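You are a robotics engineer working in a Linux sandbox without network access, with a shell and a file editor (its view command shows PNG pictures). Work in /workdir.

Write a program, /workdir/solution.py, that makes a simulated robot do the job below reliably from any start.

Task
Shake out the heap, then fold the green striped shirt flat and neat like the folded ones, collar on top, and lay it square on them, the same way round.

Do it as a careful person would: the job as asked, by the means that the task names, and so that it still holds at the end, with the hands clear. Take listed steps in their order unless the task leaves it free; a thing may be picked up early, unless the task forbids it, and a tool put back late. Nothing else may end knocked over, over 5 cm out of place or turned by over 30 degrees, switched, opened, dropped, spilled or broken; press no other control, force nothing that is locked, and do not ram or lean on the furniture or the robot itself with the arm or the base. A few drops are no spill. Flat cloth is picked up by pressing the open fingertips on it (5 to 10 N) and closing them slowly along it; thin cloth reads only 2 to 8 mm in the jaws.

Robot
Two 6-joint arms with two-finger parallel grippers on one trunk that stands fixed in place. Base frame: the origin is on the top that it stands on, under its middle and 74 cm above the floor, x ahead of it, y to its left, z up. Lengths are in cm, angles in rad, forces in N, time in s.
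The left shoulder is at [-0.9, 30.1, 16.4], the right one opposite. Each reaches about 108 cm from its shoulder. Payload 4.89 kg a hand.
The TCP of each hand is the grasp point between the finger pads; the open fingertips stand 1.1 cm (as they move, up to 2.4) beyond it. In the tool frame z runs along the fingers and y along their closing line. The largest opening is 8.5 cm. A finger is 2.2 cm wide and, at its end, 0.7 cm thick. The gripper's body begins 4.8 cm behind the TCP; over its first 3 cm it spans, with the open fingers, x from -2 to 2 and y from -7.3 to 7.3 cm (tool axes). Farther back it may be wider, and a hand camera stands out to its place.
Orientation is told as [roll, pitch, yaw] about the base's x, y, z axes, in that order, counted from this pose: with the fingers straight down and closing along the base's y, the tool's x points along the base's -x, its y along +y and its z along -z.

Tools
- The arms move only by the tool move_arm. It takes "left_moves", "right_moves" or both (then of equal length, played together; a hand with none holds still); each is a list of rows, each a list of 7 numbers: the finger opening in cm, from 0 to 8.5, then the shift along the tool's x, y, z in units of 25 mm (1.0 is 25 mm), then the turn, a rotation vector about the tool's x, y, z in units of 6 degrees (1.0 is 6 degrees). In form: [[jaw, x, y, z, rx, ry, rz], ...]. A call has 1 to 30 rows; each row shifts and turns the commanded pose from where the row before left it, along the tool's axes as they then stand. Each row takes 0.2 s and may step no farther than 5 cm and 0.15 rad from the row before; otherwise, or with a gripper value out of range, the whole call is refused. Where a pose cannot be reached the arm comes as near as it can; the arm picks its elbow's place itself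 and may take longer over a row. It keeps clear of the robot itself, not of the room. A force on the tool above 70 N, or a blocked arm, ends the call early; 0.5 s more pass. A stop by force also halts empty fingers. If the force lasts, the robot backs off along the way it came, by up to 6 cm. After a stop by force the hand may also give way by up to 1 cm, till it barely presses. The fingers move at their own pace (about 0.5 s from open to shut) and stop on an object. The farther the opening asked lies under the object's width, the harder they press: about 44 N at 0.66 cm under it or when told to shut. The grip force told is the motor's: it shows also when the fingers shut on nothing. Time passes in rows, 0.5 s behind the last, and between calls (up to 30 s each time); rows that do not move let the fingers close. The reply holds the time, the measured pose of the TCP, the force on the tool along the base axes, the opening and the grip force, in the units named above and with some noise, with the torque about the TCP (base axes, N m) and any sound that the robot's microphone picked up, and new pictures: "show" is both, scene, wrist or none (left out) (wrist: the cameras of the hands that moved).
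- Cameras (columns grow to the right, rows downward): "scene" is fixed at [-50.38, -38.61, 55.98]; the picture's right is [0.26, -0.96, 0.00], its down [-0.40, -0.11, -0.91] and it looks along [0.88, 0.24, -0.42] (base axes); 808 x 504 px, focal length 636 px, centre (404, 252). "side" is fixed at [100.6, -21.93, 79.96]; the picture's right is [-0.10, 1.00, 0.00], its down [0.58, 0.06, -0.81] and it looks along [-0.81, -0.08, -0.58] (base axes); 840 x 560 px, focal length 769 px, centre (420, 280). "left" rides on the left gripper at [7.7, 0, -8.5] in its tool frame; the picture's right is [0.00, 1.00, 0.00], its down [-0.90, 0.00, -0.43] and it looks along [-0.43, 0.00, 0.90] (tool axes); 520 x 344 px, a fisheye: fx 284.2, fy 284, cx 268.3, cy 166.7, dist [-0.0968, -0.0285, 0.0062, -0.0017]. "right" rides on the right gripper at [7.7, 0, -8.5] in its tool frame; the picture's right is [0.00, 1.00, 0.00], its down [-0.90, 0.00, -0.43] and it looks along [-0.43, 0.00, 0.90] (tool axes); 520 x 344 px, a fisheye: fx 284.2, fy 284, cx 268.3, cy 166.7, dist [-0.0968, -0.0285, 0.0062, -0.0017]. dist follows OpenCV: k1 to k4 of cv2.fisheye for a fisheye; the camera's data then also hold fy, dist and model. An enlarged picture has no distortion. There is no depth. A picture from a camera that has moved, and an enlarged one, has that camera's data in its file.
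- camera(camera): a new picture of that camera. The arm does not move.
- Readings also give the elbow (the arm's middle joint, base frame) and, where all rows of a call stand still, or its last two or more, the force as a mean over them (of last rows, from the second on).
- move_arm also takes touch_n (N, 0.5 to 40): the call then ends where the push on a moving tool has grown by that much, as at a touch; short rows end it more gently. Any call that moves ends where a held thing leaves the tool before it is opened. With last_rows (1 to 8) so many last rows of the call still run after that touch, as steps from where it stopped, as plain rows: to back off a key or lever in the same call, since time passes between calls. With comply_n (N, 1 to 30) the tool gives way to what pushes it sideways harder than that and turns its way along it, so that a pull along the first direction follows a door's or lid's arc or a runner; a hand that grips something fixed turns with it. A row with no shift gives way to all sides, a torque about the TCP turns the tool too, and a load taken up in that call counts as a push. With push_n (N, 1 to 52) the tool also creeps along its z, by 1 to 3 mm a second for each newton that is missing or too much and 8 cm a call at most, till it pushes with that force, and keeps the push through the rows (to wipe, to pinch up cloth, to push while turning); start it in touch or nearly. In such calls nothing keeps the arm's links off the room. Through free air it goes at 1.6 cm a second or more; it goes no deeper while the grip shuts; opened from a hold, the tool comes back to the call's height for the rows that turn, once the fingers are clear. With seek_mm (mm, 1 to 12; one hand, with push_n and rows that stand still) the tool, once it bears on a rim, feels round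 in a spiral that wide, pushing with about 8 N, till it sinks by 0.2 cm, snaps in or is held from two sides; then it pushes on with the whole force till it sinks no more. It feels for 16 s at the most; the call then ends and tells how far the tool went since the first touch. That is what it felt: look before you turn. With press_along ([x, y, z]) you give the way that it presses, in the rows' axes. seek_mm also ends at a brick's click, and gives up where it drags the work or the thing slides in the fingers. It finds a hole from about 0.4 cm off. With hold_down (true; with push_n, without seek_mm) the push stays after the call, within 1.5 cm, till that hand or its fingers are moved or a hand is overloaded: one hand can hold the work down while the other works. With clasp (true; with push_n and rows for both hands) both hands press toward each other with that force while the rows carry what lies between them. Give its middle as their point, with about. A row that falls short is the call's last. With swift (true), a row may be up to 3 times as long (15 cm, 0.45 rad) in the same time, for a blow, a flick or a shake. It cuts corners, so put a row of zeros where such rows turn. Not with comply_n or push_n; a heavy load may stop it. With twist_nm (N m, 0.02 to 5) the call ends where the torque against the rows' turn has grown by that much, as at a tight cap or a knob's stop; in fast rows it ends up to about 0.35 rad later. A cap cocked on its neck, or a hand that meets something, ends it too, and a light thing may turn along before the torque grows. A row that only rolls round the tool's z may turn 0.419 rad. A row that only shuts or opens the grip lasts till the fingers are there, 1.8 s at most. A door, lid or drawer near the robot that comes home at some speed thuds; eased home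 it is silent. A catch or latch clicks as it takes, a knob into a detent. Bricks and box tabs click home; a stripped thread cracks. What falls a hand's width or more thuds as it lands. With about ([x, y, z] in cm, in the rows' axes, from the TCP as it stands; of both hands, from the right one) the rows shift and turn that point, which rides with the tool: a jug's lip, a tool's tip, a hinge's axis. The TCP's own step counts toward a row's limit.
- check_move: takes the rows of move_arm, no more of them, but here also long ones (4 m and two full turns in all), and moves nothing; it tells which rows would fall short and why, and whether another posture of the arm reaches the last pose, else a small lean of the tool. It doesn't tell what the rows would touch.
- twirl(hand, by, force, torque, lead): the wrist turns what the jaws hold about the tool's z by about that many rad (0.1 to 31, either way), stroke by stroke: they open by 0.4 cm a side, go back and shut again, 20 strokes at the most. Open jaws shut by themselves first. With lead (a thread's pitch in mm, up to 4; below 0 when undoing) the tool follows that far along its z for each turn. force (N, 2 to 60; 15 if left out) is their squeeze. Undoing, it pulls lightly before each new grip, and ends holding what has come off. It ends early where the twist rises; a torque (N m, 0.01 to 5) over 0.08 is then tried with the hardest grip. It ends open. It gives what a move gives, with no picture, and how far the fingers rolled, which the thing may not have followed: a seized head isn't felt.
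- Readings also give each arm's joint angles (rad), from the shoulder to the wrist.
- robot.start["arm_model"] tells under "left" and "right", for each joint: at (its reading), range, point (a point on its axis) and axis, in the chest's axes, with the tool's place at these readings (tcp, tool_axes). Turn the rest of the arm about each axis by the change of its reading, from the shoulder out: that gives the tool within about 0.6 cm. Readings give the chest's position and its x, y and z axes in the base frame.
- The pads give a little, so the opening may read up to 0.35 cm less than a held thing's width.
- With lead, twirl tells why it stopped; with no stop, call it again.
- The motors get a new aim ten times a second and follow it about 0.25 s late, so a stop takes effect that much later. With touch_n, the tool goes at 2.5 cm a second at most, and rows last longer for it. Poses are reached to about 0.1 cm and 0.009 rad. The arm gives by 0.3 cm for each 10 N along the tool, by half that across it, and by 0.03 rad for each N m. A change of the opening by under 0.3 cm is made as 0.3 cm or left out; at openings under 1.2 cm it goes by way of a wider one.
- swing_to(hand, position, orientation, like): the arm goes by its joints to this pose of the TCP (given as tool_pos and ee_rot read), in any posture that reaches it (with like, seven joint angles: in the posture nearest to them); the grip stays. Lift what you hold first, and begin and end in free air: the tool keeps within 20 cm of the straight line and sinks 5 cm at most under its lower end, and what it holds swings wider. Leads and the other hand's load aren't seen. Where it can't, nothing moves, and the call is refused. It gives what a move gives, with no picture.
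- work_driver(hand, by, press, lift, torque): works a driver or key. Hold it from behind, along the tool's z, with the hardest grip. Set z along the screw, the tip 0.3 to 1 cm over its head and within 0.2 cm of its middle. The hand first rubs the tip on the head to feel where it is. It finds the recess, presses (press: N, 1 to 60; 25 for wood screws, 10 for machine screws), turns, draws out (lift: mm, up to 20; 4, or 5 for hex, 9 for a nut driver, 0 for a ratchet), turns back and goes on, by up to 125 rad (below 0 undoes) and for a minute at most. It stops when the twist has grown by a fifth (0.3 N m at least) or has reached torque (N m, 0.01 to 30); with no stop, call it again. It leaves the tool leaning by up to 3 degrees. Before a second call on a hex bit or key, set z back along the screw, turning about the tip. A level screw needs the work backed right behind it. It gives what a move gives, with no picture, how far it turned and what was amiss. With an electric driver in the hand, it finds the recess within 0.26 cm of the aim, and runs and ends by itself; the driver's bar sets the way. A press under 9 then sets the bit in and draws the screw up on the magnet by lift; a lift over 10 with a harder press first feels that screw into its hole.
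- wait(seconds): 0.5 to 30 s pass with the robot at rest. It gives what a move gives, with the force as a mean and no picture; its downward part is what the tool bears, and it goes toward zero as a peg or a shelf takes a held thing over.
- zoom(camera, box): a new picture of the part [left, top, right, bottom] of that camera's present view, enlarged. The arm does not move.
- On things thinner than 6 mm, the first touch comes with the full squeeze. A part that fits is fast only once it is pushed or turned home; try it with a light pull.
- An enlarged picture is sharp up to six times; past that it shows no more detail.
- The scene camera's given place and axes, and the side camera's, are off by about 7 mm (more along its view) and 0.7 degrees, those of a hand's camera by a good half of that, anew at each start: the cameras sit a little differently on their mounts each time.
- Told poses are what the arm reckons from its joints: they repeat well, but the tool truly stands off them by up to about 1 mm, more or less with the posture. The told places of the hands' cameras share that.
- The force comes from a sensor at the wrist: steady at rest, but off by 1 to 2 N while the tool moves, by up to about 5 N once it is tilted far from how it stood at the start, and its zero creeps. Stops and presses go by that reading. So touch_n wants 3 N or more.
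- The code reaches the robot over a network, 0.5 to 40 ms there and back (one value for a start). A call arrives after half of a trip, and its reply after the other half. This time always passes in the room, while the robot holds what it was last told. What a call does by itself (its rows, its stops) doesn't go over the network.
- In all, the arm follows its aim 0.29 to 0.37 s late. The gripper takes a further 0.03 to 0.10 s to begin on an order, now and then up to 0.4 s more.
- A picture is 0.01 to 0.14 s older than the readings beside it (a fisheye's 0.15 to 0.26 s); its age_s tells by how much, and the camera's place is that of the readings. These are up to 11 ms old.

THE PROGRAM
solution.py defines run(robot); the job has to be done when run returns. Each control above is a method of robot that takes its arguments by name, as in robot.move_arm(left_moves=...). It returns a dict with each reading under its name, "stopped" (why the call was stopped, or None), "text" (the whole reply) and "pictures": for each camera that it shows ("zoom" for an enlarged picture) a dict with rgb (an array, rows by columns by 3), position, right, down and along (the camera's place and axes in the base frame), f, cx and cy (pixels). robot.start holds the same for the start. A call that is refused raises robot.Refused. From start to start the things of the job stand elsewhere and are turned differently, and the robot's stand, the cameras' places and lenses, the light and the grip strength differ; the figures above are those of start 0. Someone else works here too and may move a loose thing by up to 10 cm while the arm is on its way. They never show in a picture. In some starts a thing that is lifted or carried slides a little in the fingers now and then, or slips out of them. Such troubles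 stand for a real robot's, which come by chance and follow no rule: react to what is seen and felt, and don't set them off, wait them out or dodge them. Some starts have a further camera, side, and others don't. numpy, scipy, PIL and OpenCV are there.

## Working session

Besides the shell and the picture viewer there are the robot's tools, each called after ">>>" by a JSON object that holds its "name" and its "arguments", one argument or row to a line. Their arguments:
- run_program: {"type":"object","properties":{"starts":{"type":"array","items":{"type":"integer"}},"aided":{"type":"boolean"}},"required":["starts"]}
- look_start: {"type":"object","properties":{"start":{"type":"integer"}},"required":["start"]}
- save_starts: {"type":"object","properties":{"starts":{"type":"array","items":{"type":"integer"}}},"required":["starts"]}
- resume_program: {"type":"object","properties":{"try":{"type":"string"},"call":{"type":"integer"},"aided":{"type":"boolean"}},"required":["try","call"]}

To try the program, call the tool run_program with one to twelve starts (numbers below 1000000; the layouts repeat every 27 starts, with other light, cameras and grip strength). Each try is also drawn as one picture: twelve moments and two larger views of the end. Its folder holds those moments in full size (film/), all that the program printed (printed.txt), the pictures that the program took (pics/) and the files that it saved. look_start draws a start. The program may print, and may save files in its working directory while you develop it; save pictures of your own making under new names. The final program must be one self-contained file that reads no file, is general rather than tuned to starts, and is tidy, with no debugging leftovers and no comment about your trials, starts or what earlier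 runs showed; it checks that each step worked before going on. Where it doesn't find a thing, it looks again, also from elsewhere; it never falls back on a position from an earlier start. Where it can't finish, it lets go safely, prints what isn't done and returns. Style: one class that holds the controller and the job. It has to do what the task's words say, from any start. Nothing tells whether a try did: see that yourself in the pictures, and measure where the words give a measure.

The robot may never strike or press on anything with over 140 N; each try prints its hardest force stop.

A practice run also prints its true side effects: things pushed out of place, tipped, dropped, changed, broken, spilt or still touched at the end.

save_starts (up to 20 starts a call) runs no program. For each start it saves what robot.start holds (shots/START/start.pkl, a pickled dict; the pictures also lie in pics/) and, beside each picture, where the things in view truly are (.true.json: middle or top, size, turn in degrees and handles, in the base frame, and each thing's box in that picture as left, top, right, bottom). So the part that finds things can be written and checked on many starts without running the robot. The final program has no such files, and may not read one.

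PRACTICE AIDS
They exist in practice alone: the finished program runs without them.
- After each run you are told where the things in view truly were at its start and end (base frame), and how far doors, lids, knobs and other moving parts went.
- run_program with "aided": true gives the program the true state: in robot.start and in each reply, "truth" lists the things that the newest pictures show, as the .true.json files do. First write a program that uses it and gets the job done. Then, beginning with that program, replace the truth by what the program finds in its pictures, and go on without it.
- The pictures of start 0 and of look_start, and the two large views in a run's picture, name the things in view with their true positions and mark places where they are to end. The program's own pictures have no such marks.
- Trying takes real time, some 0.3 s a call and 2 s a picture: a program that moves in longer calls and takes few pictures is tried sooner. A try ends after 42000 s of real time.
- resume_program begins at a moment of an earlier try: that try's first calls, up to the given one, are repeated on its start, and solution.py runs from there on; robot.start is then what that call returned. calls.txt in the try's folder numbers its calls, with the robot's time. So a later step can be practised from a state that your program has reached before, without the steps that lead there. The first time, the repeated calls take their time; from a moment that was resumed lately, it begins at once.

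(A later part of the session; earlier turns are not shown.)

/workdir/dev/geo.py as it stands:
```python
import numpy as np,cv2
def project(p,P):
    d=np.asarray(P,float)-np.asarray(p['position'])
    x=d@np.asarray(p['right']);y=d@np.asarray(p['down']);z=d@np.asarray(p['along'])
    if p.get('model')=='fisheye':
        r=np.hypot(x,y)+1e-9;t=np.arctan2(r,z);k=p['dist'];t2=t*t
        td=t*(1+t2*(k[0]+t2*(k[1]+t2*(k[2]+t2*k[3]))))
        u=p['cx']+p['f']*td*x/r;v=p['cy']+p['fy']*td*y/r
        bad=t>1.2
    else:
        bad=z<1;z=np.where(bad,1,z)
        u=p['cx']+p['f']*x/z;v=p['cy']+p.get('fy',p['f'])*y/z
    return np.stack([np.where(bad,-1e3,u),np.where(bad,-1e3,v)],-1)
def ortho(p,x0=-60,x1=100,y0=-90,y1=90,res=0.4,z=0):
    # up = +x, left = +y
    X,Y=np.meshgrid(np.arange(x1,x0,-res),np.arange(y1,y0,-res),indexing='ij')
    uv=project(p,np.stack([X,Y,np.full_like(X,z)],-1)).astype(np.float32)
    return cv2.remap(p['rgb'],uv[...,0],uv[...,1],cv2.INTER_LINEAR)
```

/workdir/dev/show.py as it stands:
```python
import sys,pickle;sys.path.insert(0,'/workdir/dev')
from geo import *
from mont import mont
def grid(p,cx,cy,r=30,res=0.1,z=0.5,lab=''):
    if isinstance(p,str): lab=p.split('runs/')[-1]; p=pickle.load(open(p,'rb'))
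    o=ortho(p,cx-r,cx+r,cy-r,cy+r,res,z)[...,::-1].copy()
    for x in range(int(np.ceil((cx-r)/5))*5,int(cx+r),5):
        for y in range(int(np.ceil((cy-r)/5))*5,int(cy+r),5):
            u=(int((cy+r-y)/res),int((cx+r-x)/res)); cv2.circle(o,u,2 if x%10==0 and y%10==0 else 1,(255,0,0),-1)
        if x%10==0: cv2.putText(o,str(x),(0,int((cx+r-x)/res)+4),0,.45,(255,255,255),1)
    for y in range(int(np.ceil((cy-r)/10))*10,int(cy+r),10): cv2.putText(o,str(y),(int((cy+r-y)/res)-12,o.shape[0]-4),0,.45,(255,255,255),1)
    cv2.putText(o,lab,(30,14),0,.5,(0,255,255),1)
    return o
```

```bash
cd /workdir; sed -n 330,641p src/d_job.py
```

```text
            pile = np.minimum(*(outside(self.pile, FOLDED, xy) for xy in (view.xy, seen_at(view, PILE_TOP))))
            pieces = blobs(keep_only(view, view.mask & (pile > 1.5) & (outside(*self.table, view.xy) < 12)), 50)
            if not pieces:
                return None
            points = keep_only(view, pieces[0]).points
            centre = (points.min(0) + points.max(0)) / 2
        return view

    def find_shirt(self):
        """The top view of the shirt from straight above it, or None if it is nowhere on the table."""
        for outline in [self.outline] + [ring(spot, 25) for spot in self.lookouts()]:
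            for _ in range(3):
                picture = self.look(outline)
                frame, score = match(top_view(picture, self.pile[0], 28, PILE_TOP, 0.5), PACKAGE)
                if score > 0.75 and 2.5 < np.linalg.norm(frame[0] - self.pile[0]) < 13:
                    self.pile = frame
                view = self.shirt_in(picture)
                if view is None:
                    break
                self.outline = view.points[(view.points @ heading(np.arange(8) * np.pi / 4).T).argmax(0)]
                if np.abs(self.outline.min(0) + self.outline.max(0) - outline.min(0) - outline.max(0)).max() < 18:
                    return view
                outline = self.outline
        return None

    # Handling cloth

    def pinch(self, plan):
        """Press the open fingertips on the cloth and close them along it; True if every hand has enough of it."""
        style, ways = plan.track.style, plan.ways
        jaw, push = style.jaw + 0.8 * min(self.misses, 2), style.push + min(self.misses, 2)
        self.travel({**plan.park, **{hand: way.q[0] for hand, way in ways.items()}}, dict.fromkeys(ways, jaw))
        over = {hand: way.p[1] + 1.1 * abs(way.R[1][2, 0]) * UP + (tip_reach(0) - tip_reach(jaw)) * way.R[1][:, 2]
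                for hand, way in ways.items()}
        rest = {hand: self.state[f"{hand}_contact_force"][2] for hand in ways}
        if not self.follow({hand: ([over[hand] + 2 * UP, over[hand] + 0.6 * UP], [way.R[1]] * 2)
                            for hand, way in ways.items()}, step=[4.6, 1]):
            return False
        for _ in range(5):
            self.send({hand: [[jaw, 0, 0, 0, 0, 0, 0]] * 4 for hand in ways}, push_n=push)
            if all(self.state[f"{hand}_contact_force"][2] - rest[hand] > 0.55 * push for hand in ways):
                break
        openings, rows = [*np.arange(jaw - 0.8, 1.0, -0.8), 0, 0], {}
        for hand in ways:
            # Where the jaws close along the line between the hands, the inner finger stays in its place.
            p, R = self.pose(hand)
            inward = np.cos(style.closing) * R[:, 1] @ unit(plan.track.points[0].mean(0) - at(p, plan.track.points[0, 0, 2]))
            aside = inward * (jaw / 2 - 0.3) / 2.5 / (len(openings) - 1)
            rows[hand] = [[float(opening), 0.12 * (-1) ** k, float(aside * (k > 0)), -0.01, 0, 0, 0]
                          for k, opening in enumerate(openings)]
        self.send(rows)
        return all(self.holds(hand, style.thin if self.misses < 2 else 0.1) for hand in ways)

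    def carry(self, plan, keys, **options):
        """Take the hands through keys of a plan. Returns the keys that are left if a hand loses the cloth."""
        keys, holding = list(keys), [hand for hand in plan.ways if self.holds(hand)]
        while keys:
            if self.follow({hand: (way.p[keys], way.R[keys]) for hand, way in plan.ways.items()}, **options):
                return []
            away = sum(np.linalg.norm(way.p[keys] - self.pose(hand)[0], axis=1) for hand, way in plan.ways.items())
            keys = keys[away.argmin() + 1:]
            if not all(map(self.holds, holding)):
                break
        return keys

    def let_go(self, plan, key=-1):
        """Open the fingers, draw them out of the cloth and go to a key of the plan."""
        ways, jaws = {}, {}
        for hand, way in plan.ways.items():
            p, R = self.pose(hand)
            ways[hand] = [p - back * R[:, 2] for back in (0.3, 0.6, 0.9, 3)] + [way.p[key]], [R] * 4 + [way.R[key]]
            jaws[hand] = min(8.5, max(2.5, self.state[f"{hand}_width"] + 1.8))
        self.follow(ways, 3.5, jaws=jaws)

    def take(self, plan):
        """Pinch the cloth and bring it to where it hangs; False, with empty hands, if that fails."""
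        self.misses += 1 if not self.pinch(plan) else -self.misses
        if self.misses:
            self.let_go(plan, 0)
            return False
        keys = range(2, plan.track.hang + 1)
        left = self.carry(plan, keys, step=4.8)
        if all(map(self.holds, plan.ways)):
            return True
        if plan.track.style in (HALVE, DRAPE):
            self.carry(plan, range(keys.stop - len(left) - 1, 1, -1))
            self.let_go(plan, 0)
        else:
            self.lay(plan, keys.stop - len(left))
        return False

    def lay(self, plan, first=None):
        """Lay the cloth down along the rest of the plan and let go."""
        keys = range(first or plan.track.hang + 1, len(plan.track.points) - 1)
        while keys:
            keys = self.carry(plan, keys, step=plan.track.style.speed)
        self.last, self.outline = plan.track.style, place(plan.frame, plan.track.style.outline)
        self.let_go(plan)

    def release(self):
        """Lower what the hands still hold, open them and raise them."""
        def shift(hands, rise, **options):
            self.follow({hand: ([self.pose(hand)[0] + rise * UP], [self.pose(hand)[1]]) for hand in hands}, **options)

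        holding = list(filter(self.holds, HANDS))
        if holding:
            with contextlib.suppress(RuntimeError, self.robot.Refused):
                shift(holding, min(0, PILE_TOP + 7 - min(self.pose(hand)[0][2] for hand in holding)), touch_n=10)
        low = [hand for hand in HANDS if hand in holding or self.pose(hand)[0][2] < 13]
        if low:
            with contextlib.suppress(RuntimeError, self.robot.Refused):
                shift(low, 0, jaws=dict.fromkeys(low, 4.0))
                shift(low, 8)

    # The job

    def drag(self, view, grips):
        """Slide the shirt with one hand to where these two grips are easy to reach; False if there is no way to."""
        core = view.xy.reshape(-1, 2)[ndimage.distance_transform_edt(view.mask).argmax()]
        shifts = grid(-24, 25, -24, 25, 3.0).reshape(-1, 1, 2)
        frames = core + shifts, np.broadcast_to(vec(1, 0), shifts.shape)
        misfit = (0.3 * excess(3 - self.clearance(self.outline + shifts)).sum(1) + 0.04 * np.linalg.norm(shifts[:, 0], axis=1)
                  + 0.3 * excess(8 - self.clearance(core + shifts * np.linspace(0, 1, 5)[:, None])).sum(1))
        floor = 1.0 + self.ground(core, 0.5)
        plan = self.best_place(frames, misfit, effort(grips + shifts), lambda frame: [
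            pinch_track(SHAKE, grips + frame[0] - core),
            hand_track(DRAG, core[None], floor, [at([core], floor + 1.5), at([frame[0]], 2.5), at([frame[0]], 1.5)],
                       [0.0] * 3, np.zeros(2))])
        if not plan or np.linalg.norm(plan.frame[0] - core) < 4:
            return False
        if self.take(plan):
            self.lay(plan)
        return True

    def shake(self, grips, floor, safe, widest):
        """Lift the shirt by two points, stretch and shake it and lay it down; False if there is no way to.

        The hands part to the safe span, and on to the widest one unless the cloth gets taut before.
        """
        def track(frame, span):
            ends = place(frame, [(12, span / 2), (12, -span / 2)])
            ends = ends[::1 if effort(grips, ends) < effort(grips, ends[::-1]) else -1]
            return lay_track(SHAKE, grips, floor, ends, frame[1], slack=max(0.1, span - safe))

        if not self.plan(pinch_track(SHAKE, grips)):
            return False
        body = [(u, v, 2, 0.6) for u in (-6, 3, 12) for v in (4, 11)] + [(-13, v, 2, 1.2) for v in (3, 10, 16)]
        frames, misfit = self.places(body + [(12, 16, 3, 1), (0, 17, 0, 0.3), (-7, 17, 1, 0.6), (-18, 15, 0, 0.2)])
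        ends, hem = (place(frames, [(u, v), (u, -v)]) for u, v in ((12, 0.4 * widest), (-12, 14)))
        guess = np.minimum(effort(grips, ends), effort(grips, ends[:, ::-1])) + effort(hem)
        plan = self.best_place(frames, misfit, guess, lambda frame: [
            *(pinch_track(SPREAD, place(frame, [(u, 14), (u, -14)])) for u in (-9, -14)), track(frame, widest)])
        if plan and self.take(plan):
            taut = plan.track.hang + 1
            self.follow({hand: (way.p[[taut]], way.R[[taut]]) for hand, way in plan.ways.items()}, touch_n=4)
            span = np.linalg.norm(np.subtract(*(p + tip_reach(0) * R[:, 2] for p, R in map(self.pose, HANDS))))
            if span < widest - 1:
                layers = {hand: way.layer[None] for hand, way in plan.ways.items()}
                narrower = self.plan_with(track(plan.frame, max(safe, span - 1.5)), layers)
                if narrower:
                    plan.track, plan.ways, taut = narrower.track, narrower.ways, narrower.track.hang + 1
                self.carry(plan, [taut])
            self.carry(plan, taut + np.array([1, 0, 1, 0, 0]), step=14, turn=0.42, swift=True)
            self.shaken, self.vain_shakes = True, self.vain_shakes + 1
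            self.lay(plan, taut + 1)
        return bool(plan)

    def shake_out(self, view, frame):
        """Shake the shirt by its sleeves if its frame is known, else by two tips; False if there is no way to."""
        pairs = ([sleeve_tips(view.points, frame)] if frame else []) + farthest_tips(view.points)
        first = (self.vain_shakes + self.misses // 2) % 4
        for tips in pairs[first:] + pairs[:first]:
            grips = inside_tips(view.points, tips, SHAKE.inset + 0.5 * min(self.misses, 2))
            apart = np.linalg.norm(grips[1] - grips[0])
            easy = self.plan(pinch_track(SHAKE, grips))
            if not (easy and easy.cost < AWKWARD) and self.last is not DRAG and self.drag(view, grips):
                return True
            widest = max(SHAKE.span, apart)
            safe = min(widest, apart * (0.5 + 0.5 * np.sqrt(max(1, AREA / area(view)))))
            if self.shake(grips, 0.3 + self.ground(grips, 0.5), safe, widest):
                return True
        return False

    def spread(self, view, hem):
        """Lift the shirt by the corners of its hem and lay it out face up; False if there is no way to."""
        uv, sides = local(hem, view.points), (SPREAD.side, -SPREAD.side)
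        grips = place(hem, [(uv[np.abs(uv[:, 1] - v) < 1.5, 0].min(initial=3) + SPREAD.inset, v) for v in sides])
        face_up = sample(view, 1.0 * view.white, place(hem, grid(5, 12, -11, 11, 0.5))).mean() > 0.2
        ends = np.array([(SPREAD.inset - LENGTH / 2, v) for v in sides])[::1 if face_up else -1]
        middle = np.array([(HALF_FOLD - LENGTH / 2, s * HALVE.side) for s in (1, -1)])
        body = [(u, *rest) for u in np.linspace(-21, 21, 7) for rest in ((3.5, 1, 1), (10, 1.5, 1.2), (15.5, 0.5, 0.5))]
        frames, misfit = self.places(body + [(-21, 14, 1, 0.6), (12, 23, 0, 0.15), (26, 8, 0, 0.15)])
        guess = effort(grips, place(frames, ends)) + effort(place(frames, middle))
        plan = self.best_place(frames, misfit, guess, lambda frame: [
            pinch_track(HALVE, place(frame, middle)), lay_track(SPREAD, grips, 0.3, place(frame, ends), -frame[1])])
        if plan and self.take(plan):
            self.lay(plan)
        return bool(plan)

    def halve(self, view, flat):
        """Lift the shirt across its middle and lay it down doubled, collar on top; False if there is no way to."""
        u = extent(view, flat)[1, 0] - (LENGTH - HALF_FOLD)
        grips = place(flat, [(u, s * HALVE.side) for s in (1, -1)])
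        ends = np.array([(HALVE.inset - FOLDED[0], s * HALVE.side) for s in (1, -1)])
        body = [(u, *rest) for u in (-11, -4, 3, 10) for rest in ((3.5, 1, 1), (10, 1.5, 1.2), (15.5, 0.5, 1))]
        frames, misfit = self.places(body + [(2, 22, 0, 0.3), (15, 10, 0, 0.3)])
        misfit += 0.01 * np.linalg.norm(place(frames, ends) - grips, axis=-1).sum(-1)
        for side in self.drape_sides():
            held = place(frames, DRAPE.grips * (1, side))
            guess = effort(grips, place(frames, ends)) + effort(held, self.drape_ends(side))
            plan = self.best_place(frames, misfit, guess, lambda frame: [
                self.drape_track(frame, side), lay_track(HALVE, grips, 0.3, place(frame, ends), -frame[1])])
            if plan:
                if self.take(plan):
                    self.lay(plan)
                return True
        return False

    def drape_ends(self, side):
        return place(self.pile, (DRAPE.grips - (0, DRAPE.inset)) * (1, side))

    def drape_track(self, frame, side):
        return lay_track(DRAPE, place(frame, DRAPE.grips * (1, side)), 0.5, self.drape_ends(side),
                         side * left_of(self.pile[1]), PILE_TOP + 0.3, bulge=10 * (self.pile[0][0] < 0))

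    def drape_sides(self):
        """The sides of the pile on which the hands can end, the easier first."""
        plans = {side: self.plan(self.drape_track((MIDDLE + (15, 0), self.pile[1]), side)) for side in (1, -1)}
        return sorted(plans, key=lambda side: plans[side].cost if plans[side] else BARRED)

    def drape(self, view, halved):
        """Lift the doubled shirt along one side and drape it on the pile in three; False if there is no way to."""
        frame = place(halved, (extent(view, halved)[:, 0].mean(), 0)), halved[1]
        self.find_pile(frame)
        plan = min(filter(None, (self.plan(self.drape_track(frame, side)) for side in (1, -1))),
                   key=lambda plan: plan.cost, default=None)
        if plan and self.take(plan):
            plan.frame = self.pile
            self.lay(plan)
        return bool(plan)

    def inspect(self):
        """Whether the shirt lies neatly on the pile, and the frame of what lies on top there."""
        view = top_view(self.look(ring(self.pile[0], 17), PILE_TOP), self.pile[0], 32, PILE_TOP + THICKNESS)
        pieces = blobs(keep_only(view, view.mask & (outside(*self.table, view.xy) < 3)), 50)
        if not pieces:
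            return False, self.pile
        frame, score = match(keep_only(view, np.any(pieces, 0)), PACKAGE)
        low, high = extent(view, self.pile)
        off_middle = extent(view, frame)[:, 1].mean()
        neat = score > 0.78 and (high - low < 2 * FOLDED + 2.3).all() and abs(off_middle) < 2
        return neat and frame[1] @ self.pile[1] > np.cos(0.14), frame if score > 0.6 else self.pile

    def lift_off(self, frame):
        """Take the shirt off the pile by one of its sides; False if there is no way to."""
        for side in (1, -1)[::(-1) ** self.misses]:
            grips = place(frame, (DRAPE.grips - (0, DRAPE.inset)) * (1, side))
            apart = np.linalg.norm(grips[1] - grips[0])
            if self.shake(grips, PILE_TOP + THICKNESS, apart, apart):
                return True
        return False

    def advance(self, view):
        """Do the next thing that the shirt on the table needs; False if there is no way to."""
        known = None
        if self.shaken:
            for shape, length, least, act in ((HALVED, 22.5, 0.8, self.drape), (FLAT, LENGTH, 0.84, self.halve)):
                frame, score = match(view, shape)
                if score > 0.7 and abs(np.ptp(extent(view, frame)[:, 0]) - length) < 2.3:
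                    known = frame
                    if score > least - 0.08 * (self.misses > 0) and act(view, frame):
                        return True
            hem, score = match(view, HEM)
            if score > 0.93:
                known, self.vain_shakes = known or hem, 0
                if self.last is not SPREAD and self.spread(view, hem):
                    return True
        return self.shake_out(view, known)

    def step(self):
        """Look, and do what comes next; True once the job is done."""
        if self.outline is None:
            self.survey()
        if self.last is DRAPE:
            neat, frame = self.inspect()
            if neat:
                return True
            possible = self.lift_off(frame)
        else:
            view = self.find_shirt()
            possible = self.advance(view) if view else self.lift_off(self.pile)
        if not possible:
            raise RuntimeError("the shirt is out of reach")
        return False

    def run(self):
        setbacks = []
        for _ in range(ROUNDS):
            try:
                if self.step():
                    print("The shirt lies folded on the pile.")
                    return
            except (RuntimeError, self.robot.Refused) as error:
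                setbacks.append(str(error))
                self.release()
            if len(setbacks) > 3 or self.knocks > 1 or self.misses > 7:
                break
        print("Not done:", "the shirt is not neat on the pile" if self.shaken else "the shirt is still a heap", *setbacks, sep="\n")


def run(robot):
    ShirtFolder(robot).run()
```

```bash
cd /workdir; cat src/a_geometry.py src/b_vision.py
```

```text
"""Shake out a striped shirt, fold it and lay it on the pile of folded ones.

Both hands lift the shirt by two tips of the heap, shake it and lay it down. They take it again by the hem and spread it
face up, then across its middle and lay it down doubled. Last they pinch it along one side and drape it on the pile, so
that both sides end up underneath. A look from above after every step decides what comes next.
Lengths are in cm, angles in rad.
"""
import contextlib
import itertools
from types import SimpleNamespace

import cv2
import numpy as np
from scipy import ndimage, optimize
from scipy.spatial.transform import Rotation

# The robot. The left arm is the mirror image of the right one.
HANDS = ("left", "right")
UP = np.array([0.0, 0.0, 1.0])
TOOL_DOWN = np.diag([-1.0, 1.0, -1.0])
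MIRROR = {"left": np.array([1.0, -1.0, 1.0]), "right": np.ones(3)}
BASE = np.array([6.0, -42.0, 16.39])
UPPER_ARM, FOREARM, WRIST_SIDE, WRIST_LINK, TOOL_LENGTH, ARM_SIDE = 42.5, 39.2, 12.7, 10.0, 24.2, 13.4
JOINT_LOW = np.array([-2.9, -1.6, 0.33, -1.08, 0.3, -2.97])
JOINT_HIGH = np.array([2.9, 1.9, 2.8, 4.7, 2.84, 2.97])
CAMERA, SURVEY, MIDDLE = np.array([7.7, 0.0, -8.5]), np.array([40.0, -22.0, 52.0]), np.array([30.0, 0.0])
# Capsules: base, shoulder, upper arm, elbow, forearm, three wrist links, camera, knuckles, fingers.
RADII = np.array([9.5, 9.0, 8.0, 8.0, 5.0, 4.7, 4.7, 4.5, 2.7, 2.3, 1.9])
MARGINS = np.array([0.5, 0.5, 0.5, 0.5, 1.2, 1.2, 0.5, 0, 0, 0, 0])
POST = np.array([[[0, 0, 0], [0, 0, 4]], [[-9, 0, 10], [8, 0, 10]], [[0, 0, 10], [-16, 0, 80]]], float)
POST_RADII = np.array([5.0, 3.0, 3.0])


def vec(*a):
    return np.array(a, float)


def dot(a, b):
    return (a * b).sum(-1)


def unit(a):
    return a / (np.linalg.norm(a, axis=-1, keepdims=True) + 1e-9)


def heading(angle):
    return np.stack([np.cos(angle), np.sin(angle)], -1)


def bearing(d):
    return np.arctan2(d[..., 1], d[..., 0])


def wrap(angle):
    return (angle + np.pi) % (2 * np.pi) - np.pi


def at(xy, z):
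    xy = np.asarray(xy, float)[..., :2]
    return np.concatenate([xy, np.broadcast_to(np.asarray(z, float)[..., None], xy.shape[:-1] + (1,))], -1)


def turned(v, axis, angle):
    c, s = np.cos(angle)[..., None], np.sin(angle)[..., None]
    return v * c + np.cross(axis, v) * s + axis * dot(axis, v)[..., None] * (1 - c)


def tip_reach(jaw):
    """How far the fingertips stand beyond the TCP at this opening."""
    return 2.4 - 5.7 * (1 - np.sqrt(1 - ((np.asarray(jaw) / 2 - 0.52) / 5.7) ** 2))


def tool_axes(azimuth, lean=0.0, roll=0.0, flip=1.0):
    """Fingers down and closing along the azimuth; lean tilts about the closing line, roll moves the wrist along it."""
    azimuth, lean, roll, flip = np.broadcast_arrays(*(np.asarray(a, float) for a in (azimuth, lean, roll, flip)))
    y = at(heading(azimuth), 0.0)
    ridge = np.cross(UP, y)
    z = turned(turned(-UP + 0 * y, y, lean), ridge, roll)
    y = turned(y, ridge, roll) * flip[..., None]
    return np.stack([np.cross(y, z), y, z], -1)


def inverse(hand, p, R):
    """Joint angles (elbow up) for TCP poses, and how far each pose is inside the arm's range."""
    m = MIRROR[hand]
    p, tx, tz = np.broadcast_arrays(p * m, R[..., 0] * m, R[..., 2] * m)
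    w3 = p - TOOL_LENGTH * tz - BASE
    r = np.hypot(w3[..., 0], w3[..., 1])
    q1 = wrap(bearing(w3) - np.arcsin(np.clip(ARM_SIDE / r, -1, 1)))
    f = at(heading(q1), 0.0)
    side = np.cross(UP, f)
    pitch = np.arctan2(-dot(tz, f), -tz[..., 2])
    e = np.cos(pitch)[..., None] * f - np.sin(pitch)[..., None] * UP
    w1 = w3 - WRIST_LINK * e
    a, b = dot(w1, f), w1[..., 2]
    c3 = (a * a + b * b - UPPER_ARM ** 2 - FOREARM ** 2) / (2 * UPPER_ARM * FOREARM)
    q3 = np.arccos(np.clip(c3, -1, 1))
    q2 = np.arctan2(a, b) - np.arctan2(FOREARM * np.sin(q3), UPPER_ARM + FOREARM * np.cos(q3))
    q5 = np.arccos(np.clip(dot(tz, side), -1, 1))
    q6 = np.arctan2(dot(tx, np.cross(e, tz)), -dot(tx, e))
    q = np.stack([q1, q2, q3, q2 + q3 - pitch, q5, q6], -1)
    room = np.minimum(30 * np.minimum(q - JOINT_LOW, JOINT_HIGH - q).min(-1), r - ARM_SIDE - 2.5)
    return q, room


def forward(hand, q):
    """TCP position, tool axes and the end points of the capsules around the links."""
    q1, q2, q3, q4, q5, q6 = (q[..., i:i + 1] for i in range(6))
    f = at(heading(q[..., 0]), 0.0)
    side = np.cross(UP, f)
    b = BASE + 0 * f
    elbow = b + UPPER_ARM * (np.sin(q2) * f + np.cos(q2) * UP)
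    w1 = elbow + FOREARM * (np.sin(q2 + q3) * f + np.cos(q2 + q3) * UP) + (ARM_SIDE - WRIST_SIDE) * side
    pitch = q2 + q3 - q4
    e = np.cos(pitch) * f - np.sin(pitch) * UP
    w2 = w1 + WRIST_SIDE * side
    w3 = w2 + WRIST_LINK * e
    tz = -(np.sin(pitch) * f + np.cos(pitch) * UP) * np.sin(q5) + side * np.cos(q5)
    tx = -e * np.cos(q6) + np.cross(e, tz) * np.sin(q6)
    ty = np.cross(tz, tx)
    p = w3 + TOOL_LENGTH * tz
    ends = [(b - 14 * UP, b + UP), (b, b + 14.5 * side), (b + 13.8 * side, elbow + 13.8 * side),
            (elbow + 14.5 * side, elbow + side), (elbow + 0.7 * side, w1), (w1 - 1.5 * side, w2),
            (w2 - 1.5 * e, w3), (w3 - 1.5 * tz, p - 11 * tz), (p - 9 * tz + 7 * tx, p - 10 * tz - 5 * tx),
            (p - 6.3 * tz - 5.1 * ty, p - 6.3 * tz + 5.1 * ty), (p - 5 * tz, p + tz)]
    m = MIRROR[hand]
    tx, tz = tx * m, tz * m
    return p * m, np.stack([tx, np.cross(tz, tx), tz], -1), np.stack([np.stack(c, -2) for c in ends], -3) * m


def capsule_gap(a, ra, b, rb):
    """Smallest gap between two sets of capsules (..., n, 2, 3)."""
    a, b = a[..., :, None, :, :].astype(np.float32), b[..., None, :, :, :].astype(np.float32)
    mul = lambda x, y: np.einsum("...i,...i->...", x, y)
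    u, v, w = a[..., 1, :] - a[..., 0, :], b[..., 1, :] - b[..., 0, :], a[..., 0, :] - b[..., 0, :]
    uu, uv, vv, uw, vw = mul(u, u), mul(u, v), mul(v, v), mul(u, w), mul(v, w)
    s = np.clip((uv * vw - vv * uw) / (uu * vv - uv * uv + 1e-2), 0, 1)
    t = np.clip((uv * s + vw) / (vv + 1e-6), 0, 1)
    s = np.clip((uv * t - uw) / (uu + 1e-6), 0, 1)
    d = w + s[..., None] * u - t[..., None] * v
    return (np.sqrt(mul(d, d)) - ra[:, None] - rb).min((-1, -2))


def self_gap(links):
    """Gap of one arm to its own shoulder and to the post."""
    return np.minimum(capsule_gap(links[..., 6:, :, :], RADII[6:], links[..., :3, :, :], RADII[:3]),
                      capsule_gap(links[..., 3:, :, :], RADII[3:], POST, POST_RADII))


def mutual_gap(a, b):
    return capsule_gap(a, RADII + MARGINS, b, RADII + MARGINS)


def left_of(d):
    return np.stack([-d[..., 1], d[..., 0]], -1)


def place(frame, uv):
    """Points given along and across a frame (origin, axis), in the base frame."""
    uv = np.asarray(uv, float)
    return frame[0] + uv[..., :1] * frame[1] + uv[..., 1:] * left_of(frame[1])


def local(frame, xy):
    d = xy[..., :2] - frame[0]
    return np.stack([dot(d, frame[1]), dot(d, left_of(frame[1]))], -1)


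def mirrored(*uv):
    return np.array([(u, side * v) for u, v in uv for side in (1, -1)], float)


def outside(frame, half, xy):
    """How far points lie outside a rectangle; below zero inside it."""
    return (np.abs(local(frame, xy)) - half).max(-1)


def excess(x):
    return np.clip(x, 0, None)


def ring(centre, radius):
    return centre + radius * heading(np.arange(6) * np.pi / 3)


# The shirt: u runs from the hem to the collar, v across. Frames of folded shirts stand in their middle.
LENGTH, AREA, HALF_FOLD = 42.8, 1500.0, 21.2
STRIPE_FROM, STRIPE_TO, STRIPE_PITCH, STRIPE_WIDTH = 3.6, 33.4, 5.93, 3.2
FOLDED, BOARD, PILE_TOP, THICKNESS = vec(11.2, 9.1), vec(13.5, 11.3), 5.0, 2.3
CELL = 0.25


def grid(u0, u1, v0, v1, step):
    return np.stack(np.meshgrid(np.arange(u0, u1, step), np.arange(v0, v1, step), indexing="ij"), -1)


def front_print(u, v):
    """1 where the shirt's front is white, -1 where it is green, 0 on the number."""
    stripe = (np.abs(np.abs(v) % STRIPE_PITCH - STRIPE_PITCH / 2) < STRIPE_WIDTH / 2) & (np.abs(v) < 2 * STRIPE_PITCH)
    white = stripe & (u > STRIPE_FROM) & (u < STRIPE_TO)
    return np.where((np.abs(v) < 1.4) & (np.abs(u - 25.5) < 3.8), 0.5, 2.0 * white - 1)


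def pattern(uv, **layers):
    """Sample points with a weight for each layer of a top view; a perfect match scores 1."""
    total = sum(np.abs(w).sum() for w in layers.values())
    return SimpleNamespace(uv=uv.reshape(-1, 2), layers={k: w.ravel() / total for k, w in layers.items()})


def front_pattern(start):
    """The shirt spread out face up, from this far above its hem on."""
    uv = grid(max(start - 4, 0) + 1.25, 40.5, -19.75, 20, 0.5)
    u, v = uv[..., 0], np.abs(uv[..., 1])
    inside = np.where(v < 7, 1, 0.5 * ((v < 15) & (u < 36))) * (u > start + 1)
    around = (v > 17) & (u < 22) | (u < start - 1)
    return pattern(uv, tone=front_print(u, v) * inside, cloth=-0.5 * around)


def hem_pattern():
    uv = grid(-3.75, 12, -19.75, 20, 0.5)
    u, v = uv[..., 0], np.abs(uv[..., 1])
    inside, around = (u > 0.8) & (v < 14.8), (u < -0.8) | (v > 17)
    return pattern(uv, cloth=inside * np.where((u < 4) | (v > 11.5), 1, 0.1) - 1.0 * around,
                   tone=-1.0 * (inside & (u < 2.5)))


def folded_pattern():
    uv = grid(-13.75, 14, -11.75, 12, 0.5)
    u, v = uv[..., 0], uv[..., 1]
    inside, around = (np.abs(u + 1) < 9.5) & (np.abs(v) < 8.3), (np.abs(uv) > FOLDED + 0.9).any(-1)
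    return pattern(uv, tone=front_print(u + STRIPE_TO - 1.0, v) * inside, cloth=-1.0 * around)


FLAT, HALVED, HEM, PACKAGE = front_pattern(0), front_pattern(HALF_FOLD - 0.6), hem_pattern(), folded_pattern()


def project(picture, points):
    d = points - np.asarray(picture["position"])
    x, y, z = (d @ np.asarray(picture[k]) for k in ("right", "down", "along"))
    r = np.hypot(x, y) + 1e-9
    angle = np.arctan2(r, z)
    if picture.get("model") == "fisheye":
        radius = angle * np.polyval([*picture["dist"][::-1], 1], angle ** 2)
    else:
        radius = np.tan(np.minimum(angle, 1.2))
    scale = np.where(angle < 1.2, radius, 99) / r
    return picture["cx"] + picture["f"] * x * scale, picture["cy"] + picture.get("fy", picture["f"]) * y * scale


def top_view(picture, centre, half, z, cell=CELL):
    """The picture drawn on the level plane at height z and sorted by colour."""
    xy = centre + grid(-half, half, -half, half, cell)
    u, v = project(picture, at(xy, z))
    rgb = cv2.remap(cv2.GaussianBlur(picture["rgb"], (0, 0), 0.7), u.astype(np.float32), v.astype(np.float32),
                    cv2.INTER_LINEAR)
    r, g, b = np.moveaxis(np.log(rgb + 3.0), -1, 0)
    green = ndimage.binary_opening((g - r > 0.22) & (g > b), iterations=int(0.3 / cell) + 1)
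    level = np.median(g[green]) if green.any() else np.inf
    white = ~green & (np.abs(r - b) < 0.32) & (g > level - 0.1) & (ndimage.distance_transform_edt(~green) * cell < 4)
    if white.any():
        white &= r - b < np.median((r - b)[white]) + 0.17
    view = SimpleNamespace(xy=xy, cell=cell, z=z, eye=np.asarray(picture["position"], float), warmth=r - b, light=r,
                           green=green, white=white)
    return keep_only(view, ndimage.binary_fill_holes(ndimage.binary_opening(green | white, iterations=2)))


def keep_only(view, mask):
    view.mask, view.points = mask, view.xy[mask]
    view.cloth = 2.0 * mask - 1
    view.tone = (1.0 * view.white - view.green) * mask
    return view


def area(view):
    return len(view.points) * view.cell ** 2


def seen_at(view, z):
    """Where the view's lines of sight cross another height."""
    return view.eye[:2] + (view.xy - view.eye[:2]) * (view.eye[2] - z) / (view.eye[2] - view.z)


def blobs(view, least):
    """Connected pieces of cloth with at least so much green in them, the largest first."""
    labels, n = ndimage.label(view.mask)
    area = np.bincount(labels[view.green & view.mask], minlength=n + 1) * view.cell ** 2
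    return [labels == k for k in np.argsort(-area) if k and area[k] >= least]


def sample(view, layer, xy):
    return ndimage.map_coordinates(layer, np.moveaxis((xy - view.xy[0, 0]) / view.cell, -1, 0), order=1, mode="nearest")


def agreement(view, shape, frame):
    xy = place(frame, shape.uv)
    return sum(sample(view, getattr(view, name), xy) @ w for name, w in shape.layers.items())


def match(view, shape):
    """The frame in which a pattern fits the view best, and its score."""
    skip = int(round(0.5 / view.cell))
    maps = {name: getattr(view, name)[::skip, ::skip].astype(np.float32) for name in shape.layers}
    middle = shape.uv.mean(0)
    reach = int(np.linalg.norm(shape.uv - middle, axis=1).max() * 2) + 2
    found = []
    for angle in np.radians(np.arange(0, 360, 5)):
        cells = np.round(2 * place((0, heading(angle)), shape.uv - middle)).astype(int) + reach
        score = 0
        for name, w in shape.layers.items():
            kernel = np.zeros((2 * reach + 1,) * 2, np.float32)
            np.add.at(kernel, tuple(cells.T), w)
            score = score + cv2.filter2D(maps[name], -1, kernel, borderType=cv2.BORDER_REPLICATE)
        i, j = np.unravel_index(score.argmax(), score.shape)
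        found.append((score[i, j], *view.xy[i * skip, j * skip], 20 * angle))

    def frame(x):
        return place((x[:2], heading(x[2] / 20)), -middle), heading(x[2] / 20)

    x = np.array(max(found)[1:])
    best = optimize.minimize(lambda x: -agreement(view, shape, frame(x)), x, method="Nelder-Mead",
                             options=dict(initial_simplex=x + np.vstack([np.zeros(3), 0.6 * np.eye(3)]), xatol=0.03))
    return frame(best.x), -best.fun


def extent(view, frame):
    """The lowest and the highest u and v of the cloth."""
    return np.percentile(local(frame, view.points), (0.2, 99.8), axis=0)


def farthest_tips(points):
    """Pairs of far apart corners of an outline, the farthest first."""
    hull = cv2.convexHull(points.astype(np.float32))[:, 0].astype(float)
    pairs = []
    for pair in sorted(itertools.combinations(hull, 2), key=lambda p: -np.linalg.norm(p[0] - p[1])):
        pair = np.array(pair)
        if all(min(np.abs(pair - p).max(), np.abs(pair[::-1] - p).max()) > 6 for p in pairs):
            pairs.append(pair)
    return pairs[:8]


def sleeve_tips(points, frame):
    u, v = local(frame, points).T
    return points[[np.argmax(side * v - 0.3 * np.abs(u - 29)) for side in (1, -1)]]


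def inside_tips(points, tips, depth):
    """Points this far in from tips of the cloth, in the middle of the cloth there."""
    middles = [points[np.linalg.norm(points - tip, axis=1) < 2 * depth].mean(0) for tip in tips]
    return tips + depth * unit(middles - tips)


def fit_table(views):
    """The rectangle that best covers the wood colour around the robot: its frame and half sizes."""
    xy, vote = views[0].xy, -0.002
    for view in views:
        seen = (view.warmth > 0.35) & (view.light > 3.8)
        wood = np.percentile(view.warmth[seen & (np.linalg.norm(xy - (20, 0), axis=-1) < 30)], 60)
        shades = np.clip(100 * view.warmth[seen], 0, 100 * wood).astype(np.uint8)
        limit = cv2.threshold(shades, 0, 1, cv2.THRESH_OTSU)[0] / 100
        vote = vote + seen * np.clip(np.minimum(view.warmth - limit, wood + 0.35 - view.warmth), -0.1, 0.1)
    edges, best = np.arange(-130, 131), (-np.inf,)
    for angle in np.radians(np.arange(0, 90, 1.0)):
        u, v = local((0, heading(angle)), xy).reshape(-1, 2).T
        votes = np.histogram2d(u, v, (edges, edges), weights=vote.ravel())[0]
        box = np.array([[110, 150], [110, 150]])
        for k in (0, 1) * 4:
            total = np.r_[0, np.moveaxis(votes, k, 0)[:, slice(*box[1 - k])].sum(1).cumsum()]
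            box[k] = total[:126].argmin(), 135 + total[135:].argmax()
        score = total[box[1, 1]] - total[box[1, 0]]
        if score > best[0]:
            best = score, (place((0, heading(angle)), edges[box].mean(1)), heading(angle)), np.diff(box).ravel() / 2
    return best[1:]


def wall_on_left(views, frame, half):
    """The table's frame, turned so that the long side behind which less floor shows is on its left, and its half sizes."""
    axis = frame[1] if half[0] > half[1] else left_of(frame[1])
    half = np.sort(half)[::-1]
    u, v = np.moveaxis(local((frame[0], axis), views[0].xy), -1, 0)
    beyond = np.sign(v) * ((np.abs(u) < half[0]) & (np.abs(np.abs(v) - half[1] - 12) < 9))
    floor = sum(np.sign(view.warmth - 0.33) * (view.light > 4.3) for view in views)
    return (frame[0], -axis if (floor * beyond).sum() > 0 else axis), half
```

```bash
cd /workdir; cat dev/v10.py dev/log_tail.py dev/build.sh dev/ed.py dev/halves.py; ls; ls runs 2>/dev/null | tail -30
```

```text
ROUNDS=10
VARIANTS={}


import json, os, pickle, time, traceback


class Dev(ShirtFolder):
    t0, shots, label = time.time(), 0, 'survey'

    def note(s, tag, full=False):
        l = s.state
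        t = next((t for t in l.get('truth') or [] if t['name'].startswith('green')), None)
        hands = [f"{h[0]}:{np.round(s.pose(h)[0], 1)} w={l[h + '_width']} g={l[h + '_grasp_force']:.0f} F={np.round(l[h + '_contact_force']).astype(int)}" for h in HANDS] if full else []
        with open('log.txt', 'a') as f:
            print(f"[{tag}] t={l['time_s']:.0f} r={time.time() - s.t0:.0f}", *hands, f"| own {t['own_corners']} neck {t['neck']} open {t['lies_open']} top {t['top_z']}" if t else '', file=f)

    def follow(s, *a, **k):
        ok = super().follow(*a, **k)
        if not ok: s.note('SHORT ' + str(s.state['stopped'])[:110] + ' ' + str(s.state.get('text'))[-0:0], True)
        return ok

    def picture(s, hand):
        p = super().picture(hand)
        if s.pile is not None:
            r = s.robot.zoom(camera=hand, box=[268 - 165, 0, 268 + 165, 330]); s.state['truth'] = r.get('truth')
            s.shots += 1; pickle.dump({**r['pictures']['zoom'], 'fish': p, 'pile': s.pile, 'table': s.table, 'spot': s.spot}, open(f'{s.shots:02d}_{s.label}.pkl', 'wb')); s.note('look ' + s.label)
        return p

    def look(s, points, z=0.0):
        s.spot = (points.min(0) + points.max(0)) / 2
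        return super().look(points, z)

    def snap(s):
        if s.label == 'drape': s.robot.camera(camera='scene')
        r = s.robot.camera(camera='side' if 'side' in s.robot.start['pictures'] else 'scene'); s.state['truth'] = r.get('truth')

    def pinch(s, plan):
        s.label = next(k for k, v in globals().items() if v is plan.track.style).lower()
        s.note(f"{s.label} cost {plan.cost:.1f} " + ' '.join(f"{h} sw{np.degrees(w.layer[0]):.0f} " + '/'.join(str(np.degrees(np.arcsin(-w.R[i][:2, 2] @ np.array([left_of(d), d]).T)).round().astype(int)) for i in (1, -2) for d in [heading(plan.track.azimuth[i])]) for h, w in plan.ways.items()))
        ok = super().pinch(plan); s.note(f'shut {ok}', True); return ok

    def send(s, rows, **k):
        super().send(rows, **k)
        if k.get('push_n') or k.get('touch_n'): s.note('push' if k.get('push_n') else 'stretch', True)

    def lay(s, plan, first=None):
        s.snap(); s.note('hang', True)
        if s.label == 'drape' and globals().get('STOPS'):
            first = plan.track.hang + 1
            for k in STOPS:
                s.carry(plan, range(first, plan.track.hang + k + 1), step=DRAPE.speed); first = plan.track.hang + k + 1; s.snap(); s.note(f'key {k}', True)
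        super().lay(plan, first); s.snap(); s.note('free')

    def let_go(s, plan, key=-1):
        s.note('laid', True); super().let_go(plan, key)

    def find_pile(s, shirt=None):
        old, s.label = s.label, 'pile'; super().find_pile(shirt); s.label = old
        s.note(f'pile {s.pile[0].round(1)} {np.degrees(bearing(s.pile[1])):.1f}')

    def release(s):
        s.note('RELEASE ' + traceback.format_exc()[-200:].replace('\n', ' '), True); super().release()

    def inspect(s):
        r = super().inspect(); s.note(f'inspect {r[0]} {local(s.pile, r[1][0]).round(1)}')
        json.dump(s.state.get('truth'), open(f'truth{s.shots:02d}.json', 'w'))
        if not r[0] and globals().get('NO_REDO'): return True, r[1]
        return r

    def find_shirt(s):
        v = super().find_shirt()
        if s.last and v:
            M = {k: match(v, P) for k, P in (('flat', FLAT), ('halved', HALVED))}; k = max(M, key=lambda k: M[k][1]); uv = local(M[k][0], v.points)
            prof = [np.percentile(uv[np.abs(uv[:, 0] - u) < 1.5, 1], [0, 100]).round(1).tolist() if (np.abs(uv[:, 0] - u) < 1.5).any() else None for u in (3, 23, 35)]
            s.note(f'seen {k} {M["flat"][1]:.2f}/{M["halved"][1]:.2f} area {area(v):.0f} {prof if M[k][1] > .6 else ""} u {np.percentile(uv[:, 0], [.2, 99.8]).round(1)}')
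        return v


def run(robot):
    for k, v in VARIANTS.get(int(os.getcwd().split('start')[-1].split('_')[0]), {}).items(): setattr(globals()[k.split('.')[0]], k.split('.')[1], v)
    s = Dev(robot)
    if globals().get('RESUME'):
        t, p, o = RESUME; s.table = (vec(*t[0]), vec(*t[1])), vec(*t[2]); s.pile = vec(*p[0]), vec(*p[1]); s.outline = ring(vec(*o), 20)
        s.shaken, s.last = True, globals()[RESUME_LAST]
    try: s.run()
    except Exception:
        if 'mock' in os.getcwd(): raise
        print(traceback.format_exc()[-500:])
#!/bin/bash
# build.sh [tail]  -> solution.py
cd /workdir; cat src/a_geometry.py src/b_vision.py src/c_tracks.py src/d_job.py $1 > ${OUT:-solution.py}
def sub(path, old, new, count=1):
    s=open(path).read(); assert s.count(old)>=1,(path,old[:60]); open(path,'w').write(s.replace(old,new,count))
def between(path, a, b, new):
    s=open(path).read(); i=s.index(a); j=s.index(b,i) if b else len(s); open(path,'w').write(s[:i]+new+s[j:])
A,B,C,D=(f'/workdir/src/{n}.py' for n in ('a_geometry','b_vision','c_tracks','d_job')); T='/workdir/dev/log_tail.py'
import sys; runs=sys.argv[1:]; __name__='x'
exec(open('/workdir/dev/sim.py').read())
import glob,re
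np.set_printoptions(suppress=True,precision=1)
ims=[]
for d in sorted(sum([glob.glob(f'/workdir/runs/{r}_start*') for r in runs],[])):
    if not os.path.exists(d+'/log.txt'): continue
    fs=sorted(glob.glob(d+'/[0-9][0-9]_halve.pkl')); S=open(d+'/log.txt').read().split('[halve cost')[1:]
    for f,seg in zip(fs,S):
        L=seg.split('\n'); p=pickle.load(open(f,'rb')); s=ShirtFolder(Sim(0)); s.table,s.pile=p['table'],p['pile']; v=s.shirt_in(p['fish']); fr,sc=match(v,HALVED)
        def get(tag):
            x=next(l for l in L if l.startswith(tag)); G=np.array([m.split() for m in re.findall(r'[lr]:\[([^]]*)\]',x)],float)
            return G,np.array(eval(x.split('own ')[1].split(' neck')[0]))[:2],np.array(eval(x.split('neck ')[1].split(' open')[0]))
        try: G,H,N=get('[hang'); _,E,_=get('[look')
        except Exception as e: continue
        u0=local(fr,G.mean(0))[0]
        print(os.path.basename(d),f'{sc:.2f}',extent(v,fr)[:,0],'hem',local(fr,E)[:,0],'| hang hem du',local(fr,H)[:,0]-u0,'z',H[:,2],'neck du %.1f z %.1f'%(local(fr,N)[0]-u0,N[2]),L[0].split('] t=')[0][4:],*re.findall(r'w=\S+',next(l for l in L if l.startswith('[shut'))))
        uv=grid(17,48,-25,25,.16)[::-1]; x,y=project(p,at(place(fr,uv),.7)); im=cv2.remap(p['rgb'],x.astype('f'),y.astype('f'),2); cv2.putText(im,os.path.basename(d),(2,12),0,.45,(255,255,0)); ims.append(im)
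ims+=[0*ims[0]]*(-len(ims)%5); cv2.imwrite('/tmp/a.jpg',np.vstack([np.hstack(ims[i:i+5]) for i in range(0,len(ims),5)])[...,::-1])
dev
pics
runs
shots
solution.py
src
src_tuck
src_v8
start0
016_start15
016_start16
016_start25
017_start10
017_start14
017_start15
017_start16
017_start25
017_start4
018_start10
018_start12
018_start14
018_start16
018_start19
018_start2
019_start0
019_start18
019_start19
019_start2
019_start5
019_start7
020_start0
020_start7
021_start7
022_start38
022_start40
022_start47
022_start51
022_start54
022_start61
```

```bash
cd /workdir; python dev/halves.py 017 018 019 022; cat dev/ends.py dev/stages.py; ls runs/022_start38 runs/022_start38/pics | head -120
```

```text
018_start10 0.93 [20.5 43.8] hem [39.5 38.2] | hang hem du [-0.5 -1. ] z [7.6 7.4] neck du 3.7 z 5.3  right sw0 [0 0]/[  0 -15] left sw0 [0 0]/[  0 -15] w=0.35 w=0.35
018_start12 0.92 [19.9 43.4] hem [37.6 37.6] | hang hem du [-1.9 -1.7] z [7.8 8.7] neck du 2.5 z 4.6  right sw0 [0 0]/[  0 -15] left sw0 [0 0]/[  0 -15] w=0.36 w=0.36
018_start14 0.95 [20.4 43.5] hem [39.3 37.2] | hang hem du [-4.6 -4.3] z [8.  8.1] neck du -1.0 z 5.8  right sw0 [0 0]/[  0 -15] left sw0 [0 0]/[  0 -15] w=0.36 w=0.4
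018_start16 0.91 [19.5 43.7] hem [36.6 36.2] | hang hem du [-2.5 -1.6] z [8.8 8.9] neck du 2.0 z 4.0  right sw0 [0 0]/[  0 -15] left sw0 [0 0]/[  0 -15] w=0.35 w=0.35
019_start18 0.92 [20.8 43.5] hem [38.9 39.2] | hang hem du [-3.2 -3.5] z [6.9 8. ] neck du 1.7 z 5.6  right sw0 [0 0]/[  0 -15] left sw0 [0 0]/[  0 -15] w=0.45 w=0.36
019_start19 0.91 [20.5 43.4] hem [40.6 38.2] | hang hem du [-3.1 -3.1] z [8.  7.8] neck du 1.7 z 5.5  right sw0 [0 0]/[  0 -15] left sw0 [0 0]/[  0 -15] w=0.35 w=0.35
019_start2 0.94 [19.7 43.4] hem [33.4 32.8] | hang hem du [-2.7 -3.5] z [8.4 9.6] neck du 4.7 z 5.6  left sw0 [0 0]/[  0 -15] right sw0 [0 0]/[  0 -15] w=0.32 w=0.32
019_start5 0.93 [21.4 43.3] hem [40.7 41.1] | hang hem du [-0.6  0.8] z [6.1 6.6] neck du 4.1 z 6.2  left sw0 [15  0]/[ 15 -14] right sw0 [15  0]/[ 15 -14] w=0.31 w=0.31
022_start38 0.88 [19.4 43.5] hem [30.2 33.1] | hang hem du [-4.6 -0.5] z [9.4 9.3] neck du 2.9 z 5.0  right sw20 [-14   5]/[ -5 -14] left sw0 [0 0]/[  0 -15] w=0.35 w=0.33
022_start47 0.93 [20.8 43.4] hem [42.  39.5] | hang hem du [-2.1 -4.6] z [6.6 8.2] neck du 0.9 z 5.6  right sw0 [-15   0]/[-15 -14] left sw0 [0 0]/[  0 -15] w=0.4 w=0.4
022_start51 0.90 [21.8 43.3] hem [40.3 38.6] | hang hem du [-3.4 -5.3] z [6.7 6.8] neck du 1.4 z 7.3  right sw0 [0 0]/[ 0 30] left sw0 [0 0]/[ 15 -14] w=0.24 w=0.35
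022_start54 0.92 [21.4 43.3] hem [40.3 42.6] | hang hem du [-2.  -2.4] z [6.7 6.5] neck du 2.2 z 6.9  right sw0 [0 0]/[  0 -15] left sw0 [0 0]/[  0 -15] w=0.48 w=0.48
import sys,glob,json,pickle,os; sys.path.insert(0,'/workdir/dev')
from geo import *
# run starts out [n]: side-camera crops of the last n moments, and the last wrist view
rows=[]; N=int(sys.argv[4]) if len(sys.argv)>4 else 1; S=380 if N<3 else 330
def crop(f,P,r):
    p=json.load(open(f[:-3]+'json')); p=p.get('camera',p); im=cv2.imread(f); u,v=project(p,P); k=p['f']*r/np.linalg.norm(np.array(p['position'])-P); h=S/2
    M=np.array([[h/k,0,h-u*h/k],[0,h/k,h-v*h/k]]); return cv2.warpAffine(im,M,(S,S),flags=cv2.INTER_CUBIC)
for n in sys.argv[2].split(','):
    d=f'/workdir/runs/{sys.argv[1]}_start{n}' if '_' not in n else '/workdir/runs/'+n.replace('_','_start'); z=sorted(glob.glob(d+'/[0-9][0-9]_drape.pkl'))
    if not z: continue
    p=pickle.load(open(z[-1],'rb')); c,a=p['pile']; fs=sorted(glob.glob(d+f"/pics/*_{os.environ.get('CAM','side')}.png"))[1:] or sorted(glob.glob(d+'/pics/*_scene.png'))[1:]
    b=np.array([-a[1],a[0]]); g=np.linspace(17,-17,S); XY=c+g[:,None,None]*a+g[None,:,None]*b
    uv=project(p,np.concatenate([XY,np.full((S,S,1),7.3)],-1)).astype(np.float32); top=cv2.remap(p['rgb'],uv[...,0],uv[...,1],cv2.INTER_CUBIC)[...,::-1].copy()
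    for m,col in((0,(0,0,255)),(2.5,(255,0,0))): cv2.rectangle(top,(int((17-9.1-m)*S/34),int((17-11.2-m)*S/34)),(int((17+9.1+m)*S/34),int((17+11.2+m)*S/34)),col,1)
    cv2.putText(top,n,(4,16),0,.6,(0,255,255),1)
    ims=[crop(f,np.r_[c,5+4*min(i,4)],17+2*i) for i,f in enumerate(fs[::-1][:N])][::-1]+[top]
    rows.append((np.vstack if N<3 else np.hstack)(ims))
cv2.imwrite(sys.argv[3],(np.hstack if N<3 else np.vstack)(rows),[1,88])
import sys,glob,os; sys.path.insert(0,'/workdir/dev')
from show import *
# usage: run starts(comma) out [res] [max]
run=sys.argv[1]; rows=[]; res=float(sys.argv[4]) if len(sys.argv)>4 else .2; mx=int(sys.argv[5]) if len(sys.argv)>5 else 7
for n in sys.argv[2].split(','):
    ims=[]
    for f in sorted(glob.glob(f'/workdir/runs/{run}_start{n}/[0-9][0-9]_*.pkl')):
        if 'pile' in f or 'survey' in f: continue
        p=pickle.load(open(f,'rb')); c=p['spot']; end='drape' in f; k=.62 if end else 1
        im=grid(p,c[0],c[1],30*k,res*k,7 if end else .5,lab=n+' '+os.path.basename(f)[:-4])
        if end:
            pc,a=p['pile']; b=np.array([-a[1],a[0]]); P=np.array([pc+a*u*11.2+b*v*9.1 for u,v in((1,1),(1,-1),(-1,-1),(-1,1))])
            cv2.polylines(im,[np.stack([(c[1]+30*k-P[:,1])/res/k,(c[0]+30*k-P[:,0])/res/k],1).astype(np.int32)],True,(0,0,255),1)
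        ims.append(im)
    k=int(60/res)-1; rows.append(np.hstack([i[:k,:k] for i in ims[:mx]]))
w=max(r.shape[1] for r in rows)
cv2.imwrite(sys.argv[3],np.vstack([np.pad(r,((0,0),(0,w-r.shape[1]),(0,0))) for r in rows]),[1,88])
runs/022_start38:
01_survey.pkl
02_shake.pkl
03_spread.pkl
04_halve.pkl
05_pile.pkl
06_drape.pkl
07_shake.pkl
08_spread.pkl
09_shake.pkl
10_spread.pkl
11_drag.pkl
calls.txt
film
film.png
log.txt
pics
printed.txt
solution.py

runs/022_start38/pics:
000_left.json
000_left.png
000_right.json
000_right.png
000_scene.json
000_scene.png
000_side.json
000_side.png
002_left.json
002_left.png
003_right.json
003_right.png
006_right.json
006_right.png
007_zoom.json
007_zoom.png
019_side.json
019_side.png
023_side.json
023_side.png
026_left.json
026_left.png
027_zoom.json
027_zoom.png
037_side.json
037_side.png
041_side.json
041_side.png
044_right.json
044_right.png
045_zoom.json
045_zoom.png
054_side.json
054_side.png
058_side.json
058_side.png
060_left.json
060_left.png
061_zoom.json
061_zoom.png
064_left.json
064_left.png
065_zoom.json
065_zoom.png
074_right.json
074_right.png
075_zoom.json
075_zoom.png
086_side.json
086_side.png
090_side.json
090_side.png
092_right.json
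092_right.png
093_zoom.json
093_zoom.png
101_side.json
101_side.png
104_side.json
104_side.png
107_right.json
107_right.png
108_zoom.json
108_zoom.png
118_side.json
118_side.png
121_side.json
121_side.png
123_left.json
123_left.png
124_zoom.json
124_zoom.png
133_side.json
133_side.png
136_side.json
136_side.png
138_right.json
138_right.png
139_zoom.json
139_zoom.png
147_side.json
147_side.png
150_side.json
150_side.png
153_left.json
153_left.png
154_zoom.json
154_zoom.png
163_side.json
163_side.png
167_side.json
167_side.png
```

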